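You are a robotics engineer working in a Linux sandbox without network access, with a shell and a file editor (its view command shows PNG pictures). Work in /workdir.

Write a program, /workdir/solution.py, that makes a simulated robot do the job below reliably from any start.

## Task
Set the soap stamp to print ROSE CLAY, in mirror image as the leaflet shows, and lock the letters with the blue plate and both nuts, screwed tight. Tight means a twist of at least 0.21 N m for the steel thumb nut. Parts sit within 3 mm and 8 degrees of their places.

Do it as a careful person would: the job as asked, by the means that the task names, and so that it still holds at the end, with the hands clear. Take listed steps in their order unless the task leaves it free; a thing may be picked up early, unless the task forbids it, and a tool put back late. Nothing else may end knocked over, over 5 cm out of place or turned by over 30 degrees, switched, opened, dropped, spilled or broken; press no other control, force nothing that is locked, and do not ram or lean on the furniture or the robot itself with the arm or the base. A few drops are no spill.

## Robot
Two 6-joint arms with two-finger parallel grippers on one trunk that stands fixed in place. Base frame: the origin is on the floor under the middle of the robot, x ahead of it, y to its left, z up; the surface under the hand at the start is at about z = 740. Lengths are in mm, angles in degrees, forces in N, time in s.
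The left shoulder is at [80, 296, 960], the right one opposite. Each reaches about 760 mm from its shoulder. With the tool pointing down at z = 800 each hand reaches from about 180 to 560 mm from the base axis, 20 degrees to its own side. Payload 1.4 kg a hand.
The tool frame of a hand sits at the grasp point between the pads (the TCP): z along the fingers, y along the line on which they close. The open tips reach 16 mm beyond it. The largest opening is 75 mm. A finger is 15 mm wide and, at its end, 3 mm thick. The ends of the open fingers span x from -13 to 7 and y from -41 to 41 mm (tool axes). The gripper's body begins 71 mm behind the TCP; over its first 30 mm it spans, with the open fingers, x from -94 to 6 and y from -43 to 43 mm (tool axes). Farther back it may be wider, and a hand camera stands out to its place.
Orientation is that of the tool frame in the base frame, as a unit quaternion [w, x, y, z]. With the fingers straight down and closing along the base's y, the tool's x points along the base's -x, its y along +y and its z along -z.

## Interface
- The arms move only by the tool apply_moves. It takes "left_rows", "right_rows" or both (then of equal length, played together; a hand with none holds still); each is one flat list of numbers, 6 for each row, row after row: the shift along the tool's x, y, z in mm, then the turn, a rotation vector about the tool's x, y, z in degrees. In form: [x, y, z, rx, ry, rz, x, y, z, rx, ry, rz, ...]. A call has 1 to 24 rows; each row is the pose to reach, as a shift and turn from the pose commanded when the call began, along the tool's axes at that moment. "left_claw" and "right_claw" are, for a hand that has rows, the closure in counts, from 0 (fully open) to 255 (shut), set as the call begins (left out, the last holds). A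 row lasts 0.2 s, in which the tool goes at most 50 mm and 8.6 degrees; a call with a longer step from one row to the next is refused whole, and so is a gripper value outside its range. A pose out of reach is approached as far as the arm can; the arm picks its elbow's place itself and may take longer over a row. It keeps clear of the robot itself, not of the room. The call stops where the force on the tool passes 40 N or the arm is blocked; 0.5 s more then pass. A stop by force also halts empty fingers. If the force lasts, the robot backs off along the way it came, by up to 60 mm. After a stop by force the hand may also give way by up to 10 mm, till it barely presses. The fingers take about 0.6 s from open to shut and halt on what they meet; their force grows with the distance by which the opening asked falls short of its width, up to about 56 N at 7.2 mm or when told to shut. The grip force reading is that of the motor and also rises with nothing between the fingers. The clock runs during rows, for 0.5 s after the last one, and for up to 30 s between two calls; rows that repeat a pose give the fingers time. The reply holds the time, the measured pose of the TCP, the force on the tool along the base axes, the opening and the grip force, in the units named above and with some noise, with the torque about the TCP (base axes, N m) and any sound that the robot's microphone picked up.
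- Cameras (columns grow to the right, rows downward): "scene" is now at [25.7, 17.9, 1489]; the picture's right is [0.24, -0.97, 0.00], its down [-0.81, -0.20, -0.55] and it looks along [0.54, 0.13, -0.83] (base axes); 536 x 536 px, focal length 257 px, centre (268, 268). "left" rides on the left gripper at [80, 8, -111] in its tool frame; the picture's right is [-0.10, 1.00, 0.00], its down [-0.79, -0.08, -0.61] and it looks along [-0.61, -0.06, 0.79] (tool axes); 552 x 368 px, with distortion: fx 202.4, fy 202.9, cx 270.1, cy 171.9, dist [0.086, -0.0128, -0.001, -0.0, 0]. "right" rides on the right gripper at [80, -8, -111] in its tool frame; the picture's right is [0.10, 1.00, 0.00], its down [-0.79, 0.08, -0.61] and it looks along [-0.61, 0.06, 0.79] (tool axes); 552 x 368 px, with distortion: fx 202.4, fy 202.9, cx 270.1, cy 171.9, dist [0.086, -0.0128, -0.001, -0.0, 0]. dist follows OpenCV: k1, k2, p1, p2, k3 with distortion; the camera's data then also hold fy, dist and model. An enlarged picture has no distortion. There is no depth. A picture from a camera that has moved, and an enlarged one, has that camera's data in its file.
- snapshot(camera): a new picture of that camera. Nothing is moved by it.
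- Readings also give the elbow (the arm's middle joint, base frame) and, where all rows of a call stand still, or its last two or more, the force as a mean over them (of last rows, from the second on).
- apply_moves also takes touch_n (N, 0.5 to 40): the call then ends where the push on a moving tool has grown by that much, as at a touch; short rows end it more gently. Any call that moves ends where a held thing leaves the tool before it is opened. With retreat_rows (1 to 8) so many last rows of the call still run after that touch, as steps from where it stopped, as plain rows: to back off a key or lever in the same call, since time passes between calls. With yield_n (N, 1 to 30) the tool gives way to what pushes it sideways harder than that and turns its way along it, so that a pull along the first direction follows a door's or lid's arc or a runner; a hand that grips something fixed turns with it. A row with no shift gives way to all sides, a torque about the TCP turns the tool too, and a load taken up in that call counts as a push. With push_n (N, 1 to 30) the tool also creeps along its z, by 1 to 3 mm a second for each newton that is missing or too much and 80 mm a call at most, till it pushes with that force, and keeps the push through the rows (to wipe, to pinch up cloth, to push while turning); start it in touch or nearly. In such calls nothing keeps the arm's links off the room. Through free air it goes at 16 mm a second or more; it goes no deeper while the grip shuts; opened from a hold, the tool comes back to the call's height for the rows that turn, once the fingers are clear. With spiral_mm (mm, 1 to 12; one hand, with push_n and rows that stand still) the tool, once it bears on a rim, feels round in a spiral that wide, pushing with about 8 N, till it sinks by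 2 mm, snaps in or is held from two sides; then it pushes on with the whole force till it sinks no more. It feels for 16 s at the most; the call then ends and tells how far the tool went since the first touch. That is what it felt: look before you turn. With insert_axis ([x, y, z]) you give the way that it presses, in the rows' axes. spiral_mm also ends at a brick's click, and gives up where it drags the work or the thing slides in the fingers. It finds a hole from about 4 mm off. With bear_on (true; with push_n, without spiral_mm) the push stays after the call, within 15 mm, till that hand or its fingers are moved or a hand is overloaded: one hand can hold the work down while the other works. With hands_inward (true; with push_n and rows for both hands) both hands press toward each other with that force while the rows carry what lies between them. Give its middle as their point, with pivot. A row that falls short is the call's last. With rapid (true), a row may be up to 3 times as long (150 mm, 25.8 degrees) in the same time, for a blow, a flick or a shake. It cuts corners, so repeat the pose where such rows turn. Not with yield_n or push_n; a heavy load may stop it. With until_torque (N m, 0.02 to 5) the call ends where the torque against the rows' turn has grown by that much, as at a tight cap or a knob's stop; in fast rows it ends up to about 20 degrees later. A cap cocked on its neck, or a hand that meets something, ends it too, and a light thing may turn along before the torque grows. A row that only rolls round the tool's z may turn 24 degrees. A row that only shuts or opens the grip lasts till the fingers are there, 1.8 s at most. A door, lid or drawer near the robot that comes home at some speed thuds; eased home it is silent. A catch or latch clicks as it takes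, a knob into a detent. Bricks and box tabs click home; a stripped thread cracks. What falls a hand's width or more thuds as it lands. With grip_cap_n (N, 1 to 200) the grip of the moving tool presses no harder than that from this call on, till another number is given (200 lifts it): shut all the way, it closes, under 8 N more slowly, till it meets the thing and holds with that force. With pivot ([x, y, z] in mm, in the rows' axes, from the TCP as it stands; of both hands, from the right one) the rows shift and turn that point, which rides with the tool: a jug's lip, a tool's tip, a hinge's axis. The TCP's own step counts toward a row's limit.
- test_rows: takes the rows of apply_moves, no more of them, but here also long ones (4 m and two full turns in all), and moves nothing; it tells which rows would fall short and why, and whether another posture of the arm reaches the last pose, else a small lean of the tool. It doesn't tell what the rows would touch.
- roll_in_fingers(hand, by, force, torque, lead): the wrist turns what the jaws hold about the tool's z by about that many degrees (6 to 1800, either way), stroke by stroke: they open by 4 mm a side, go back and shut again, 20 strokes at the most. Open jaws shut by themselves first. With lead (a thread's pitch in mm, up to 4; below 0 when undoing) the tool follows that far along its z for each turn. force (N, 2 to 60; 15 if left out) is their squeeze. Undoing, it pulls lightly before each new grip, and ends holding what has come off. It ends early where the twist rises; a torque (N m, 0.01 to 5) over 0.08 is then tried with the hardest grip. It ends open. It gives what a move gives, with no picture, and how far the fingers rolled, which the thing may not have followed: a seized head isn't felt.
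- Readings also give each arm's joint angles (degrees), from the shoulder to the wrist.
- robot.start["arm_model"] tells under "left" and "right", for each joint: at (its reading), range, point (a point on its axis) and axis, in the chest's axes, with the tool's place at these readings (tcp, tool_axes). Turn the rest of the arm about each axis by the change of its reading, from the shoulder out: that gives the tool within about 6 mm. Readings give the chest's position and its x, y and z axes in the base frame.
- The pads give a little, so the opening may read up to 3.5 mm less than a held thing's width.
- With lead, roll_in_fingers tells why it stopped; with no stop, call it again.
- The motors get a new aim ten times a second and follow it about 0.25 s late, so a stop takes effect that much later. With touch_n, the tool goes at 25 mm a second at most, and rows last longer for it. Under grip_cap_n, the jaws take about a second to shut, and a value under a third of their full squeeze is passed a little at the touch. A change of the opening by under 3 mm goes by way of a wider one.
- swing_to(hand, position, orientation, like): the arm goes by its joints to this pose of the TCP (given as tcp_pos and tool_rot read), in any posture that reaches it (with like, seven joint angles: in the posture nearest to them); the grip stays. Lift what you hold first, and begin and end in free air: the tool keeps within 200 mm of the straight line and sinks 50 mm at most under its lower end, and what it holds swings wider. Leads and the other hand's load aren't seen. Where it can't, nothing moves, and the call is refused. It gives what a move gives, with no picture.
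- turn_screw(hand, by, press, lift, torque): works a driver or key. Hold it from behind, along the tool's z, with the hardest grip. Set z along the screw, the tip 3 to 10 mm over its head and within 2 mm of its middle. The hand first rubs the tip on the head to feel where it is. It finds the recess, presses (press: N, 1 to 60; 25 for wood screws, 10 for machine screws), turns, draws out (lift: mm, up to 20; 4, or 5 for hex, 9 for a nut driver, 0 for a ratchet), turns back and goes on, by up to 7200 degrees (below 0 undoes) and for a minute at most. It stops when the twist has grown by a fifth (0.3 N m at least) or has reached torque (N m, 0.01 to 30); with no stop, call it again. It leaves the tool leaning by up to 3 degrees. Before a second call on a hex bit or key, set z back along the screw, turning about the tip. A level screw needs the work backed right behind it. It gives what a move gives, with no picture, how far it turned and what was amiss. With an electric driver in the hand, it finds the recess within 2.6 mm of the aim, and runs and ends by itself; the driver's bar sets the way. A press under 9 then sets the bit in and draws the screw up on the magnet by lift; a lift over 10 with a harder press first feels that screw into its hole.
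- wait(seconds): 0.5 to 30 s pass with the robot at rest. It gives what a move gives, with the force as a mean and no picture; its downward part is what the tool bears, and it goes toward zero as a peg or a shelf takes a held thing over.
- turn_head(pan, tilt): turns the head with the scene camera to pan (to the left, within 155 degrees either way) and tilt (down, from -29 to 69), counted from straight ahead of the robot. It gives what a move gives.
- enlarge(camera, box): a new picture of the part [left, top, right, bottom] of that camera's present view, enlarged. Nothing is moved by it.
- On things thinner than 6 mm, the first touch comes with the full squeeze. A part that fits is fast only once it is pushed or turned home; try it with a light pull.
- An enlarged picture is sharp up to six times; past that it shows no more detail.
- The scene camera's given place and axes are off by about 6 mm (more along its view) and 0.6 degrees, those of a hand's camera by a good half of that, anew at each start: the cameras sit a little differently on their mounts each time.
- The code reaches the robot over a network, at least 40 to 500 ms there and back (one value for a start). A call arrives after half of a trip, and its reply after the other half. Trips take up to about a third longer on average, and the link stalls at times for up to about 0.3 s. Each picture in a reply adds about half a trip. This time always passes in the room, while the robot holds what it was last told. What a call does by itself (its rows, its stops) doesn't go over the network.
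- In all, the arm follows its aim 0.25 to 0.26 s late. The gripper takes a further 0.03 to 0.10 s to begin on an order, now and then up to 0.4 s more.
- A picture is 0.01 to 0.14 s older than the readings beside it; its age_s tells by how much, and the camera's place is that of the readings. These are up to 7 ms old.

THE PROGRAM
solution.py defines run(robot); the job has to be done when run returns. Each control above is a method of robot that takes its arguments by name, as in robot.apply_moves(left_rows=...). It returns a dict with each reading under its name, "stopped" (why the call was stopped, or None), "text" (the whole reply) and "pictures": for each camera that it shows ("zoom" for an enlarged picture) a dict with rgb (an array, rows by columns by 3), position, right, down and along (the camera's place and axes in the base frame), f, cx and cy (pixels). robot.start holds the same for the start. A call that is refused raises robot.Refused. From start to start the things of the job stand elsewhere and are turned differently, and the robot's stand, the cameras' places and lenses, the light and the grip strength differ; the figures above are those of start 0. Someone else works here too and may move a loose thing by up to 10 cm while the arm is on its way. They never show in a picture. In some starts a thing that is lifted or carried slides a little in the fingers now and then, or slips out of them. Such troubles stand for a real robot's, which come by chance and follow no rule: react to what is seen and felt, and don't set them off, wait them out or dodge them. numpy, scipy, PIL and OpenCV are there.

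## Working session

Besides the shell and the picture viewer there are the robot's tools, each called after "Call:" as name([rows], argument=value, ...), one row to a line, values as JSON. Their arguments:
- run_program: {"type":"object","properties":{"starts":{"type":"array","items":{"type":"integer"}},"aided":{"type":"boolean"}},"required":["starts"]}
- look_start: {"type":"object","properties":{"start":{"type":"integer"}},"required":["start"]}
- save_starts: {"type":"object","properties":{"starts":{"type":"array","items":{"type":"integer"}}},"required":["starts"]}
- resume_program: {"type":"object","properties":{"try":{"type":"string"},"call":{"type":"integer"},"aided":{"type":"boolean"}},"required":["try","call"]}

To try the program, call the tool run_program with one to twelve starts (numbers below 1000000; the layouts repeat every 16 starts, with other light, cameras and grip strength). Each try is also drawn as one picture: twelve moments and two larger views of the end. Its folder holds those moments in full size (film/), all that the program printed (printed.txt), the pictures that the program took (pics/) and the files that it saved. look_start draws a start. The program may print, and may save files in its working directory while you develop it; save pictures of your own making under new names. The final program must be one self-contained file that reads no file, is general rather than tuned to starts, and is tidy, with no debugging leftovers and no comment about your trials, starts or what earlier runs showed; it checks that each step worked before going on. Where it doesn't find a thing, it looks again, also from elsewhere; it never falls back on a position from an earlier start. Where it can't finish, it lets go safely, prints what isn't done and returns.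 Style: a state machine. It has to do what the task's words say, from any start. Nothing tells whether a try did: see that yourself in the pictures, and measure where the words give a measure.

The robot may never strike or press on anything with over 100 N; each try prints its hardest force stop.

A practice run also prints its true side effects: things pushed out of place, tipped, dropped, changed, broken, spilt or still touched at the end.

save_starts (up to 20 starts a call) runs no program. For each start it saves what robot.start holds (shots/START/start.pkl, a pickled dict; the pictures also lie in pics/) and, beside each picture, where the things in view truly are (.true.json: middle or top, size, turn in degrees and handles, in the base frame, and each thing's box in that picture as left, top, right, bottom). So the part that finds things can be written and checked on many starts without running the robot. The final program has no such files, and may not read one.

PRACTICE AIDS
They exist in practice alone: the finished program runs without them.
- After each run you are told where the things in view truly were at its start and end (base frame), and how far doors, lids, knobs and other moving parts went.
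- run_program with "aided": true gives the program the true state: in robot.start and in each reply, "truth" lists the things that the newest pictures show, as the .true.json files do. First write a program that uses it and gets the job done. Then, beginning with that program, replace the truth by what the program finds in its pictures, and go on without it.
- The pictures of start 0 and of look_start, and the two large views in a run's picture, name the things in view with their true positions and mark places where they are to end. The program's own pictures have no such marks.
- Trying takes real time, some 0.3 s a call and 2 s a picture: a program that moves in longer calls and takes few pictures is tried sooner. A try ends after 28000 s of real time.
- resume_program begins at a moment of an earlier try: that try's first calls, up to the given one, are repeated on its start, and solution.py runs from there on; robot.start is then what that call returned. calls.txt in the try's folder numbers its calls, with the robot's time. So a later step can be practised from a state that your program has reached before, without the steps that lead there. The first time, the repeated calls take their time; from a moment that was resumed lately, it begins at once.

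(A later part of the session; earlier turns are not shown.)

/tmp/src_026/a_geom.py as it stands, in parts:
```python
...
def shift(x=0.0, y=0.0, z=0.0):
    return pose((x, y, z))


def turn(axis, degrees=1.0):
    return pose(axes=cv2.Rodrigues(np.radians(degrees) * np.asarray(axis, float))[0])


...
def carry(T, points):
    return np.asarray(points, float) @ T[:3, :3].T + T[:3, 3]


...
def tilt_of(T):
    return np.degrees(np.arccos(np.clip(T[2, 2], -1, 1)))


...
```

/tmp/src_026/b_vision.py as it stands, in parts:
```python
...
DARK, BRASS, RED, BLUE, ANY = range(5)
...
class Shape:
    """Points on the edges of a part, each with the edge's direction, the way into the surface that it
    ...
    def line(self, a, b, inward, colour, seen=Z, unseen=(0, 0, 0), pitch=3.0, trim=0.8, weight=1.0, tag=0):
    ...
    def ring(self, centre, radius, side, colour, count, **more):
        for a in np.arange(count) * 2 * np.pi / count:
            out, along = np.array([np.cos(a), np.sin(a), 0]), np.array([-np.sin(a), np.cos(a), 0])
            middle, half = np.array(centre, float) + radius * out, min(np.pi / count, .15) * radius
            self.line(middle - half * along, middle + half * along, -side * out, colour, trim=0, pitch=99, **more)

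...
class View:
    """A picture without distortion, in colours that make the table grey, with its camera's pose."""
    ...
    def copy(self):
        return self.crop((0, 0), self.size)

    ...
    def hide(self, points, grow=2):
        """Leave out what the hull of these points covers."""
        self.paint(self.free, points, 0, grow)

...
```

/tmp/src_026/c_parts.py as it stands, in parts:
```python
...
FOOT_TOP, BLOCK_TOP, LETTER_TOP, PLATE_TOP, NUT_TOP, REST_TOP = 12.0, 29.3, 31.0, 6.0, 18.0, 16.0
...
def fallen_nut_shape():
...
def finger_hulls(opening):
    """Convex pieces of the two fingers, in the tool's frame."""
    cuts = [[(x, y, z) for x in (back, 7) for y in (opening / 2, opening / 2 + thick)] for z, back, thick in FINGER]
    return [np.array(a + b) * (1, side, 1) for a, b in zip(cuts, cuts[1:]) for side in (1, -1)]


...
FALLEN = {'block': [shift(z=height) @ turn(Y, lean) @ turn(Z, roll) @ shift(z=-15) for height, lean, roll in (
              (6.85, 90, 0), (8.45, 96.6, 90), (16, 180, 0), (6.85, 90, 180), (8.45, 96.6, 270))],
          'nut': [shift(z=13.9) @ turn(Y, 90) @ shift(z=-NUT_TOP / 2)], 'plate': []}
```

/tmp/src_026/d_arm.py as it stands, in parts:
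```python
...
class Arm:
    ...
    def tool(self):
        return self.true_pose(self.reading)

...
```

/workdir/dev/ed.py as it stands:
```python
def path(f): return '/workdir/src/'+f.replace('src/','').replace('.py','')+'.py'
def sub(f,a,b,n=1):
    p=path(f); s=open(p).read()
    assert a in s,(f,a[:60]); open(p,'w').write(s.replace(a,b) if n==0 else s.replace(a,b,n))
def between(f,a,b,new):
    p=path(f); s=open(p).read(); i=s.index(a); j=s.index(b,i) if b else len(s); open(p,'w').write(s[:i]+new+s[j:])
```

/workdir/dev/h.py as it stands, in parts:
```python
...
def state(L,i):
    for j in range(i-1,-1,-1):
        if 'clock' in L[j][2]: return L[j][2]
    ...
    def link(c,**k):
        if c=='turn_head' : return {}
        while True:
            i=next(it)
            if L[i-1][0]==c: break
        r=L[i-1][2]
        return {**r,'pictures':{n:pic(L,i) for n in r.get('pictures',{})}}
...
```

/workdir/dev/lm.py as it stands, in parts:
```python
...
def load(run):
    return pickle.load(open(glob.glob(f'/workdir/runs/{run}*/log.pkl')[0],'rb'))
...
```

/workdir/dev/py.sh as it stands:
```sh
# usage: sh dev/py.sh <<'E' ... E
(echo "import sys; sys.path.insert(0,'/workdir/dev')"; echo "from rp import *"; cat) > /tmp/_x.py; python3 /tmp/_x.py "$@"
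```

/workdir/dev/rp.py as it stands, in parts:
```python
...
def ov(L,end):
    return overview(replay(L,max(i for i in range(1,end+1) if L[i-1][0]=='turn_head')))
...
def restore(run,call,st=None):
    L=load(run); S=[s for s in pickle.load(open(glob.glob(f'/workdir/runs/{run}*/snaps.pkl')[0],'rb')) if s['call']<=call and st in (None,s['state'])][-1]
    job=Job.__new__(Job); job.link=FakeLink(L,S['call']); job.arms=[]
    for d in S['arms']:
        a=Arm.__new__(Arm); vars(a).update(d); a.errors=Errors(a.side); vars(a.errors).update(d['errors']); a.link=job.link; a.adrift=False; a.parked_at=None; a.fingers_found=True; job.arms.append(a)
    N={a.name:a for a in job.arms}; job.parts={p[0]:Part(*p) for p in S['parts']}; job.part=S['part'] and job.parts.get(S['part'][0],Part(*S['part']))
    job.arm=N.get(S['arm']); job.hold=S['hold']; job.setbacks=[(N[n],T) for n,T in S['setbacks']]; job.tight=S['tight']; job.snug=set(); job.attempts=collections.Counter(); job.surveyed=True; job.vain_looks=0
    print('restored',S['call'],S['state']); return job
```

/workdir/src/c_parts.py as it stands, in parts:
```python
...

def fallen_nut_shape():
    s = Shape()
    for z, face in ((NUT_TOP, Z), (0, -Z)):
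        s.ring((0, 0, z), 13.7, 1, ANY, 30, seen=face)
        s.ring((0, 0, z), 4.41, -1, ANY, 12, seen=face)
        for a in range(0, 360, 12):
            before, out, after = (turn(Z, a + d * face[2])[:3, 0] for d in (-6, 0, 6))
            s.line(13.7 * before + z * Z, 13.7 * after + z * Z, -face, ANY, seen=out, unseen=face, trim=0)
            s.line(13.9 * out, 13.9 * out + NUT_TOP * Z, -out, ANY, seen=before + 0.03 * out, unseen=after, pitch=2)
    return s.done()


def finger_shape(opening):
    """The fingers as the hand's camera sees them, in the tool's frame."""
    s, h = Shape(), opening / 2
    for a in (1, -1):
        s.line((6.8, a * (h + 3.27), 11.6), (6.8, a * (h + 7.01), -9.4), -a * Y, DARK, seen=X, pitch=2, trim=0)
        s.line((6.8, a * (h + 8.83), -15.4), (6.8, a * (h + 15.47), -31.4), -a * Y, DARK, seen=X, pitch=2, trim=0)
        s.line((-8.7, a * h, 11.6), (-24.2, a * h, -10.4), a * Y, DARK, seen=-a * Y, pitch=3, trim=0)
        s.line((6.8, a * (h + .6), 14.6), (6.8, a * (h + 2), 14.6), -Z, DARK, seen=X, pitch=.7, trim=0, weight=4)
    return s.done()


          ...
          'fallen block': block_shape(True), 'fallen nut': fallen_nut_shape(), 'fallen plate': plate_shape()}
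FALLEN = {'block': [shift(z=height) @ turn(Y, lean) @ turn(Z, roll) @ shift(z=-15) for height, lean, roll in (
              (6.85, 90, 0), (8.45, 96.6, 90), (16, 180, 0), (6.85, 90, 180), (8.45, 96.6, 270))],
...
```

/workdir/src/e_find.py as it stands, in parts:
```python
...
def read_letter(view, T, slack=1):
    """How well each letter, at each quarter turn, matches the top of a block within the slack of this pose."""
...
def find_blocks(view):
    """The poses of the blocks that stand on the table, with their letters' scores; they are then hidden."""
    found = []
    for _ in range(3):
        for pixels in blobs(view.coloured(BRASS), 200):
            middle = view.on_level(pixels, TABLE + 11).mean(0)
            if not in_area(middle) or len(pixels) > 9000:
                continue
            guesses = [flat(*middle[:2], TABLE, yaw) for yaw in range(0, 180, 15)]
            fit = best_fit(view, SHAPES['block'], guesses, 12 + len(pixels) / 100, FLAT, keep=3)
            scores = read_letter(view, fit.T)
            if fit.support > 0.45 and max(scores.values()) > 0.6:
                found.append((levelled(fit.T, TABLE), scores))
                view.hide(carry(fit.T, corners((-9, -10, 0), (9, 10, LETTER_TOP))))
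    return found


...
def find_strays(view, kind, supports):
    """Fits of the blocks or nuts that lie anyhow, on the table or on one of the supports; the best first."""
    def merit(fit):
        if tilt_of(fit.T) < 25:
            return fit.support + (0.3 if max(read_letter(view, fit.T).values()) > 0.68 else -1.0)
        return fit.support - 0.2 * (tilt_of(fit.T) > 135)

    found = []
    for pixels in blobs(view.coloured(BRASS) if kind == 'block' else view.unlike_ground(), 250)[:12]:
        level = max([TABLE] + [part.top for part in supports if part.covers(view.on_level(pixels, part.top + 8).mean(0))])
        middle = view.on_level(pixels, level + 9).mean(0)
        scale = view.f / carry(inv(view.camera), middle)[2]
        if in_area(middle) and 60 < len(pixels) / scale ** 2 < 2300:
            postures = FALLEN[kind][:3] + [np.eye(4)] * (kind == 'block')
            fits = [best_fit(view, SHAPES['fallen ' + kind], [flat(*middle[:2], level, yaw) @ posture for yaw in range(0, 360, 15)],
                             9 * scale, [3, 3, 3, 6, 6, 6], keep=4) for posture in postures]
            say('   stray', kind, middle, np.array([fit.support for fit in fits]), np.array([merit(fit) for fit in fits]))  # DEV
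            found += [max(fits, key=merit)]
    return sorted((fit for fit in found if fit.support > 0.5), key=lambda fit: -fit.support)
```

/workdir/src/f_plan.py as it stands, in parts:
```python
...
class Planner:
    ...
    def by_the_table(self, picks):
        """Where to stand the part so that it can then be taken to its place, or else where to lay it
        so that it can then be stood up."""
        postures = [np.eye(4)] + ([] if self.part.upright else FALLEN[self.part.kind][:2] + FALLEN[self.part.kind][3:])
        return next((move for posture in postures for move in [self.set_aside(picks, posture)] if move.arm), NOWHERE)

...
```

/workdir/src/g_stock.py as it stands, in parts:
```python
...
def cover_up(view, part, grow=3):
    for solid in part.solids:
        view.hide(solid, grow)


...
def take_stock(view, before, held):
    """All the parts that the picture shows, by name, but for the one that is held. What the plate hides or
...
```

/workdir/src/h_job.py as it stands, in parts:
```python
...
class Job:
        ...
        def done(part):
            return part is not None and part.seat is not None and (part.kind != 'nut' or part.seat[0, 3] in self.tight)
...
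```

View /tmp/a.png

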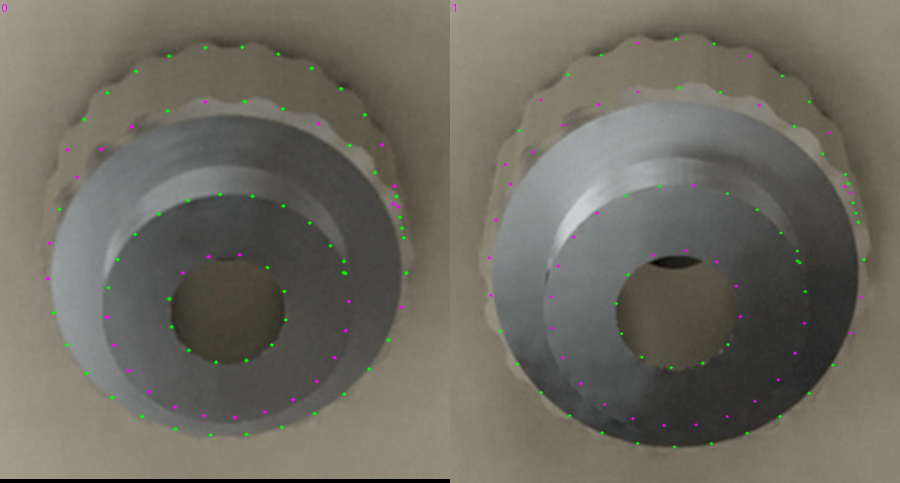

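```bash
cd /workdir && python3 - <<'E'
import sys; sys.path.insert(0,'dev')
from ed import *
between('c_parts','def fallen_nut_shape','def finger_shape','''def fallen_nut_shape():
    """The knurled body, and the collar on its underside."""
    s = Shape()
    for z, face, rim in ((NUT_TOP, Z, NUT_TOP), (0, -Z, 5.3)):
        s.ring((0, 0, rim), 13.7, 1, ANY, 30, seen=face)
        s.ring((0, 0, z), 4.41, -1, ANY, 16, seen=face)
    s.ring((0, 0, 0), 9.6, 1, ANY, 16, seen=-Z, weight=0.5)
    for a in range(0, 360, 12):
        before, out, after = (turn(Z, a + d)[:3, 0] for d in (-6, 0, 6))
        s.line(14.1 * out + 6.5 * Z, 14.1 * out + 17 * Z, -out, ANY, seen=before + 0.03 * out, unseen=after, pitch=2)
        for radius, z, face, seen in ((14, 17.3, Z, out), (14, 6.2, -Z, out), (9.6, 0, -Z, out - 1.5 * Z)):
            s.line(radius * before + z * Z, radius * after + z * Z, -face, ANY, seen=seen, unseen=face, trim=0)
    return s.done()


''')
between('c_parts',"FALLEN = {",None,'''LYING = {'block': [shift(z=height) @ turn(Y, lean) @ turn(Z, roll) @ shift(z=-15) for height, lean, roll in (
             (6.85, 90, 0), (8.45, 96.6, 90), (6.85, 90, 180), (8.45, 96.6, 270))],
         'nut': [shift(z=14.1) @ turn(Y, 90) @ shift(z=-11.5)], 'plate': []}
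UPSIDE_DOWN = {'block': shift(z=LETTER_TOP) @ turn(Y, 180), 'nut': shift(z=NUT_TOP) @ turn(Y, 180)}
''')
sub('f_plan',"FALLEN[self.part.kind][:2] + FALLEN[self.part.kind][3:]","LYING[self.part.kind]")
sub('e_find',"postures = FALLEN[kind][:3] + [np.eye(4)] * (kind == 'block')","postures = LYING[kind][:2] + [UPSIDE_DOWN[kind], np.eye(4)]")
between('e_find',"        if tilt_of(fit.T) < 25:\n            return fit.support + (0.3","    found = []",'''        if kind == 'block' and tilt_of(fit.T) < 25:
            return fit.support + (0.3 if max(read_letter(view, fit.T).values()) > 0.68 else -1.0)
        return fit.support - 0.2 * (kind == 'block' and tilt_of(fit.T) > 135)

''')
E
cat >> dev/rp.py <<'E'
def quiet():
    _h.say=lambda *a:None
E
sh dev/py.sh <<'E' 2>&1 | tail -40
quiet()
def tr(L,c):
    for j in range(c,0,-1):
        t=[(np.round(t['centre'][:2]).astype(int).tolist(),t['tilt']) for t in L[j-1][2].get('truth',[]) if 'nut' in t['name']]
        if t: return t
for run,calls in (('031_start52',(57,511,716)),('031_start51',(347,425,528,720)),('031_start48',(511,594,663)),('031_start47',(478,))):
    L=load(run)
    for c in calls:
        job=restore(run,c-1,'survey'); v=ov(L,c)
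        parts=take_stock(v,job.parts,None); bare=v.copy()
        for p in parts.values():
            if p.kind!='nut' or p.seat is not None: cover_up(bare,p)
        print(run,c,tr(L,c),[(f.T[:3,3].round().tolist(),round(tilt_of(f.T)),round(float(f.support),2)) for f in find_strays(bare,'nut',[])])
for run,calls in (('031_start52',(59,60,71,513,519,548)),('031_start51',(408,427,448))):
    L=load(run)
    for c in calls:
        if L[c-1][0]!='enlarge': print(c,'no pic'); continue
        job=restore(run,c); arm=job.arms[L[c-1][1]['camera']=='right']; job.link.readings=state(L,c); view=View(pic(L,c),arm.tool@arm.mount,arm.white)
        for hull in finger_hulls(arm.opening): view.hide(carry(arm.tool, hull))
        print(run,c,tr(L,c),[(f.T[:3,3].round().tolist(),round(tilt_of(f.T)),round(float(f.support),2)) for f in find_strays(view,'nut',[])])
E
sed -i "s/print('restored',S\['call'\],S\['state'\]); return job/return job/" dev/rp.py
```

```text
restored 46 survey
031_start52 57 [([415, 58], 180), ([444, 167], 0)] [([427.0, 62.0, 758.0], 179, 0.91), ([457.0, 170.0, 740.0], 2, 0.88), ([176.0, -404.0, 755.0], 88, 0.61)]
restored 500 survey
031_start52 511 [([276, 257], 180), ([677, -70], 90)] [([683.0, -72.0, 755.0], 86, 0.91), ([291.0, 262.0, 758.0], 179, 0.87), ([542.0, -96.0, 755.0], 101, 0.65)]
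restored 705 survey
031_start52 716 [([310, 268], 180), ([300, 2], 180)] [([325.0, 273.0, 758.0], 179, 0.92), ([313.0, 7.0, 758.0], 178, 0.9), ([176.0, -417.0, 754.0], 89, 0.72), ([541.0, -95.0, 755.0], 101, 0.63)]
restored 336 survey
031_start51 347 [([473, 287], 137), ([686, 108], 0)] [([697.0, 117.0, 741.0], 3, 0.89), ([459.0, -23.0, 754.0], 90, 0.66)]
restored 414 survey
031_start51 425 [([590, 363], 90), ([456, 320], 0)] [([593.0, 373.0, 754.0], 88, 0.92), ([177.0, -406.0, 754.0], 87, 0.8), ([460.0, -23.0, 754.0], 90, 0.67), ([603.0, 429.0, 755.0], 89, 0.54)]
restored 492 survey
031_start51 528 [([590, 363], 90), ([456, 320], 0)] [([593.0, 373.0, 754.0], 88, 0.91), ([454.0, -24.0, 754.0], 90, 0.7), ([615.0, 421.0, 757.0], 178, 0.64)]
restored 710 survey
031_start51 720 [([590, 363], 90), ([456, 320], 0)] [([593.0, 373.0, 754.0], 88, 0.92), ([459.0, -23.0, 754.0], 92, 0.7), ([615.0, 421.0, 758.0], 178, 0.55)]
restored 500 survey
031_start48 511 [([892, 984], 90), ([450, 45], 0)] [([450.0, 43.0, 740.0], 3, 0.91)]
restored 583 survey
031_start48 594 [([892, 984], 90), ([399, 301], 0)] []
restored 652 survey
031_start48 663 [([892, 984], 90), ([399, 301], 0)] []
restored 467 survey
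031_start47 478 [([318, 132], 0), ([389, 129], 46)] [([352.0, 105.0, 754.0], 94, 0.65)]
restored 57 pick
031_start52 59 [([415, 58], 180), ([444, 167], 0)] [([425.0, 57.0, 756.0], 179, 0.83)]
restored 57 pick
031_start52 60 [([415, 58], 180), ([444, 167], 0)] [([425.0, 57.0, 757.0], 179, 0.89), ([539.0, 32.0, 754.0], 90, 0.66)]
restored 69 pick
031_start52 71 [([415, 58], 180), ([444, 167], 0)] [([424.0, 56.0, 756.0], 179, 0.77)]
restored 513 pick
031_start52 513 [([276, 257], 180), ([677, -70], 90)] [([701.0, -65.0, 758.0], 90, 0.51)]
restored 517 pick
031_start52 519 [([276, 257], 180), ([677, -70], 90)] [([684.0, -71.0, 756.0], 91, 0.61)]
restored 546 pick
031_start52 548 [([276, 257], 180), ([300, 2], 180)] [([288.0, 260.0, 758.0], 179, 0.84)]
408 no pic
restored 425 nudge
031_start51 427 [([590, 363], 90), ([456, 320], 0)] []
restored 446 nudge
031_start51 448 [([590, 363], 90), ([456, 320], 0)] []
```

```bash
cd /workdir && ls && wc -l src/*.py && cat dev/mk.sh && cat src/a_geom.py src/b_vision.py
```

```text
dev
pics
runs
shots
solution.py
src
start0
    81 src/a_geom.py
   235 src/b_vision.py
   120 src/c_parts.py
   321 src/d_arm.py
   188 src/e_find.py
   459 src/f_plan.py
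   134 src/g_stock.py
   581 src/h_job.py
  2119 total
cd /workdir; cat src/a_*.py dev/devhead.py src/[b-y]_*.py dev/devtail.py > solution.py; python3 -c "import ast;ast.parse(open('/workdir/solution.py').read())"; python3 -m pyflakes solution.py 2>/dev/null | head
import collections
import contextlib
import copy
import functools
import itertools

import cv2
import numpy as np
from scipy.linalg import block_diag
from scipy.optimize import linear_sum_assignment
from scipy.spatial.transform import Rotation


# ---------------------------------------------------------------- poses

X, Y, Z = np.eye(3)


def pose(place=(0, 0, 0), axes=None):
    T = np.eye(4)
    T[:3, 3] = place
    if axes is not None:
        T[:3, :3] = axes
    return T


def shift(x=0.0, y=0.0, z=0.0):
    return pose((x, y, z))


def turn(axis, degrees=1.0):
    return pose(axes=cv2.Rodrigues(np.radians(degrees) * np.asarray(axis, float))[0])


def inv(T):
    return pose(-T[:3, :3].T @ T[:3, 3], T[:3, :3].T)


def carry(T, points):
    return np.asarray(points, float) @ T[:3, :3].T + T[:3, 3]


def twist(T):
    """Shift (mm) and rotation vector (degrees) of a pose."""
    return np.r_[T[:3, 3], Rotation.from_matrix(T[:3, :3]).as_rotvec(degrees=True)]


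def untwist(six):
    return pose(six[:3], turn(six[3:])[:3, :3])


def flat(x, y, z, yaw):
    return shift(x, y, z) @ turn(Z, yaw)


def levelled(T, z):
    return flat(*T[:2, 3], z, yaw_of(T))


def yaw_of(T):
    return np.degrees(np.arctan2(T[1, 0] - T[0, 1], T[0, 0] + T[1, 1]))


def tilt_of(T):
    return np.degrees(np.arccos(np.clip(T[2, 2], -1, 1)))


def wrap(angle, period=360.0):
    return (angle + period / 2) % period - period / 2


def norm(v):
    return np.linalg.norm(v, axis=-1)


def unit(v):
    return v / (norm(v)[..., None] + 1e-9)


def corners(low, high):
    return np.array(list(itertools.product(*zip(low, high))), float)


# ---------------------------------------------------------------- edge models

DARK, BRASS, RED, BLUE, ANY = range(5)
CONTRAST = np.array([[-.33, -.34, -.33], [1, 0, -1], [1, -1, 0], [-.8, 0, .8], [0, 0, 0]], np.float32)


class Shape:
    """Points on the edges of a part, each with the edge's direction, the way into the surface that it
    bounds, that surface's colour against what lies beyond, and the faces that must or must not be seen."""

    def __init__(self):
        self.rows = []

    def line(self, a, b, inward, colour, seen=Z, unseen=(0, 0, 0), pitch=3.0, trim=0.8, weight=1.0, tag=0):
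        a, b = np.array(a, float), np.array(b, float)
        length, along = norm(b - a), unit(b - a)
        count = max(1, int(round((length - 2 * trim) / pitch)))
        step = (length - 2 * trim) / count
        for i in range(count):
            self.rows.append(np.r_[a + along * (trim + step * (i + .5)), along * step, inward, seen, unseen,
                                   colour, weight, tag])

    def frame(self, centre, half_x, half_y, side, colour, **more):
        for sign in (1, -1):
            for out, along, reach, half in ((X, Y, half_x, half_y), (Y, X, half_y, half_x)):
                middle = np.array(centre, float) + sign * reach * out
                self.line(middle - half * along, middle + half * along, -side * sign * out, colour, **more)

    def ring(self, centre, radius, side, colour, count, **more):
        for a in np.arange(count) * 2 * np.pi / count:
            out, along = np.array([np.cos(a), np.sin(a), 0]), np.array([-np.sin(a), np.cos(a), 0])
            middle, half = np.array(centre, float) + radius * out, min(np.pi / count, .15) * radius
            self.line(middle - half * along, middle + half * along, -side * out, colour, trim=0, pitch=99, **more)

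    def done(self):
        rows = np.array(self.rows)
        self.at, self.along, self.inward, self.seen, self.unseen = (rows[:, i:i + 3] for i in range(0, 15, 3))
        self.colour, self.weight, self.tag = rows[:, 15].astype(int), rows[:, 16], rows[:, 17].astype(int)
        return self


# ---------------------------------------------------------------- pictures

class View:
    """A picture without distortion, in colours that make the table grey, with its camera's pose."""

    def __init__(self, picture, camera, white):
        self.rgb = np.asarray(picture['rgb'], np.float32) / white
        self.f, self.centre = picture['f'], np.array([picture['cx'], picture['cy']]) - 0.5
        self.camera = camera
        self.size = np.array(self.rgb.shape[1::-1])
        self.free = np.ones(self.rgb.shape[:2], np.uint8)

    def crop(self, low, high):
        low, high = np.clip(low, 0, self.size - 8).astype(int), np.clip(high, 8, self.size).astype(int)
        part, box = copy.copy(self), np.s_[low[1]:max(high[1], low[1] + 8), low[0]:max(high[0], low[0] + 8)]
        part.rgb, part.free, part.centre = self.rgb[box], self.free[box].copy(), self.centre - low
        part.size = np.array(part.free.shape[::-1])
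        return part

    def copy(self):
        return self.crop((0, 0), self.size)

    def around(self, points, margin):
        at = self.project(points)
        return self.crop(at.min(0) - margin, at.max(0) + margin)

    def coloured(self, colour):
        """The mask of the pixels that have this colour."""
        r, g, b = cv2.GaussianBlur(self.rgb, (0, 0), 1.0).transpose(2, 0, 1) + 0.04
        red = r > 2.2 * g
        return ({BRASS: (r > 2.0 * b) & (g > 1.5 * b) & ~red, RED: red, BLUE: (b > 2.6 * r) & (b > 1.3 * g)}[colour]
                & (self.free > 0)).astype(np.uint8)

    def unlike_ground(self):
        """The mask of the pixels that differ from what is commonest round them."""
        rgb = cv2.GaussianBlur(self.rgb, (0, 0), 1.5)
        ground = cv2.medianBlur((100 * rgb).clip(0, 255).astype(np.uint8), 141) / 100
        change = np.log((rgb + 0.05) / (ground + 0.05))
        mask = (np.hypot(change.mean(2), 3 * (change[..., 0] - change[..., 2])) > 0.25) & (self.free > 0)
        return cv2.morphologyEx(mask.astype(np.uint8), cv2.MORPH_CLOSE, np.ones((7, 7), np.uint8))

    def pixels(self, points):
        """Pixels of points given in the camera's frame."""
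        return self.f * points[..., :2] / np.maximum(points[..., 2:], 1.0) + self.centre

    def project(self, points):
        return self.pixels(carry(inv(self.camera), points))

    def on_level(self, pixels, z):
        rays = np.concatenate([(pixels - self.centre) / self.f, np.ones(np.shape(pixels)[:-1] + (1,))], -1)
        rays = rays @ self.camera[:3, :3].T
        return self.camera[:3, 3] + rays * (z - self.camera[2, 3]) / np.minimum(rays[..., 2:], -1e-3)

    def paint(self, mask, points, value, grow=0):
        hull = cv2.convexHull(np.clip(self.project(points), -5000, 5000).round().astype(np.int32))
        cv2.fillConvexPoly(mask, hull, value)
        if grow:
            cv2.polylines(mask, [hull], True, value, 2 * grow + 1)

    def hide(self, points, grow=2):
        """Leave out what the hull of these points covers."""
        self.paint(self.free, points, 0, grow)

    def shows(self, pixels, margin=3):
        inside = ((pixels > margin) & (pixels < self.size - 1 - margin)).all(-1)
        at = np.clip(pixels, 0, self.size - 1).round().astype(int)
        return inside & (self.free[at[..., 1], at[..., 0]] > 0)

    def sample(self, pixels, image=None):
        image = self.rgb if image is None else image
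        points = np.asarray(pixels, np.float32).reshape(-1, 2)
        padded = np.vstack([points, np.zeros((-len(points) % 1024, 2), np.float32)]).reshape(-1, 1024, 2)
        got = cv2.remap(image, padded, None, cv2.INTER_LINEAR, borderMode=cv2.BORDER_REPLICATE)
        return got.reshape(-1, *image.shape[2:])[:len(points)].reshape(pixels.shape[:-1] + image.shape[2:])


def visible_edges(view, shape, T):
    """Indices, pixels, image directions and inward image normals of the edge points that the view shows."""
    C = inv(view.camera) @ T
    sight = unit(inv(C)[:3, 3] - shape.at)
    points = carry(C, shape.at)
    at = view.pixels(points)
    index = np.flatnonzero(((shape.seen * sight).sum(1) > 0.03) & ((shape.unseen * sight).sum(1) <= 0)
                           & view.shows(at))
    at, points = at[index], points[index]
    along = view.pixels(points + shape.along[index] @ C[:3, :3].T) - at
    normal = unit(along[:, ::-1] * [-1, 1])
    inward = view.pixels(points + 0.1 * shape.inward[index] @ C[:3, :3].T) - at
    return index, at, along, normal * np.where((inward * normal).sum(1) < 0, -1, 1)[:, None]


def edge_strength(change, level, colour):
    """How well a change of colour across an edge, at this brightness, agrees with the expected one."""
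    signed = np.einsum('n...c,nc->n...', change, CONTRAST[colour])
    unsigned = np.hypot(change.mean(-1), 1.5 * (change[..., 0] - change[..., 2]))
    either = (colour == ANY).reshape((-1,) + (1,) * (signed.ndim - 1))
    return np.where(either, unsigned, signed) / (level + 0.12)


def find_edges(view, at, along, normal, colour, reach):
    """Offset along the normal (pixels) and strength of the best edge near each point."""
    step = max(0.5, reach / 12)
    offsets = np.arange(-int(reach / step) - 4, int(reach / step) + 5) * step
    spots = (at[:, None, None] + offsets[None, :, None, None] * normal[:, None, None]
             + np.linspace(-.45, .45, 7)[None, None, :, None] * along[:, None, None])
    profile = view.sample(spots).mean(2)
    change = (profile[:, 4:] + profile[:, 3:-1] - profile[:, 1:-3] - profile[:, :-4]) / 2
    offsets = offsets[2:-2]
    strength = edge_strength(change, profile.mean((1, 2))[:, None], colour)
    peak = (strength[:, 1:-1] >= strength[:, :-2]) & (strength[:, 1:-1] >= strength[:, 2:])
    best = 1 + (peak * np.sqrt(strength[:, 1:-1].clip(0)) * np.exp(-.5 * (offsets[1:-1] / reach) ** 2)).argmax(1)
    before, top, after = (strength[np.arange(len(at)), best + i] for i in (-1, 0, 1))
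    nudge = (0.5 * (after - before) / np.maximum(2 * top - before - after, 1e-6)).clip(-1, 1)
    return offsets[best] + nudge * step, np.where((top >= before) & (top >= after), top, 0).clip(0)


class Fit:
    def __init__(self, T, support, count, information):
        self.T, self.support, self.count, self.information = T, support, count, information


def fit_edges(views, shape, start, spread, prior=None, reaches=(10, 6, 4, 2.5, 2, 2)):
    """The pose that lays the shape's edges on those of the pictures. The spread (mm and degrees in the
    part's own axes) tells how far it may lie from the prior pose."""
    T, prior, stiffness = start, start if prior is None else prior, np.diag(1 / np.square(spread))
    support, count, information = 0.0, 0, np.zeros((6, 6))
    for reach in reaches:
        slopes, offsets, weights, notes = [], [], [], []
        for view in views:
            index, at, along, normal = visible_edges(view, shape, T)
            if len(index) == 0:
                continue
            offset, strength = find_edges(view, at, along, normal, shape.colour[index], reach)
            moved = [view.project(carry(T @ untwist(d), shape.at[index])) - at for d in 0.01 * np.eye(6)]
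            slopes.append(np.stack([(m * normal).sum(1) * 100 for m in moved], 1))
            offsets.append(offset)
            weights.append(np.c_[shape.weight[index], strength ** 2 / (strength ** 2 + 0.04 ** 2)])
            notes.append((view, index, at, normal, offset, strength))  # DEV
        if not slopes:
            return Fit(start, 0.0, 0, information)
        J, offset, (importance, clarity) = np.vstack(slopes), np.concatenate(offsets), np.vstack(weights).T
        apart, step = twist(inv(T) @ prior), np.zeros(6)
        for width in np.geomspace(reach, max(0.6, reach / 4), 5):
            w = importance * clarity / (1 + ((offset - J @ step) / width) ** 2) ** 2
            information = J.T @ (J * w[:, None]) / (width + 0.6) ** 2
            step = np.linalg.solve(information + stiffness, J.T @ (w * offset) / (width + 0.6) ** 2 + stiffness @ apart)
        T = T @ untwist(step)
        support = np.average(clarity * (np.abs(offset - J @ step) < 1.5), weights=importance)
        count = len(offset)
    fit = Fit(T, support, count, information)
    fit.notes = notes  # DEV
    return fit


def search_edges(view, shape, guesses, reach, blur=2.0):
    """Slide the shape's outline over the picture from each guess; the poses found, the best first."""
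    smooth = cv2.GaussianBlur(view.rgb, (0, 0), blur)
    level = cv2.GaussianBlur(view.rgb.mean(2), (0, 0), 2 * blur)
    slope = np.dstack([cv2.Sobel(smooth, cv2.CV_32F, *d, scale=blur * 2.5 / 8) for d in ((1, 0), (0, 1))])
    slope *= (view.free / (level + 0.12))[..., None]
    steps = np.arange(-int(reach / blur), int(reach / blur) + 1) * blur
    slides = np.stack(np.meshgrid(steps, steps), -1).reshape(-1, 2)
    slides = slides[norm(slides) <= reach + 1e-6]
    everywhere = copy.copy(view)
    everywhere.free = np.ones_like(view.free)
    found = []
    for T in guesses:
        index, at, _, normal = visible_edges(everywhere, shape, T)
        if len(index) < 8:
            continue
        keep = np.linspace(0, len(index) - 1, min(len(index), 120)).astype(int)
        index, at, normal = index[keep], at[keep], normal[keep].astype(np.float32)
        spots = (at[:, None] + slides[None]).round().astype(int)
        both = slope[spots[..., 1].clip(0, view.size[1] - 1), spots[..., 0].clip(0, view.size[0] - 1)]
        change = both[..., :3] * normal[:, None, :1] + both[..., 3:] * normal[:, None, 1:]
        strength = edge_strength(change, 0.88, shape.colour[index])
        score = np.average(strength / (np.abs(strength) + 0.15), 0, shape.weight[index])
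        C = inv(view.camera) @ T
        C[:2, 3] += slides[score.argmax()] * C[2, 3] / view.f
        found.append((score.max(), view.camera @ C, T))
    return sorted(found, key=lambda f: -f[0])


def blobs(mask, smallest):
    """The pixels of each connected piece of a mask, the largest first."""
    count, labels, stats, _ = cv2.connectedComponentsWithStats(mask)
    pieces = []
    for i in sorted(range(1, count), key=lambda i: -stats[i, 4]):
        left, top, width, height, area = stats[i]
        if area >= smallest:
            pieces.append(np.argwhere(labels[top:top + height, left:left + width] == i)[:, ::-1] + (left, top))
    return pieces
```

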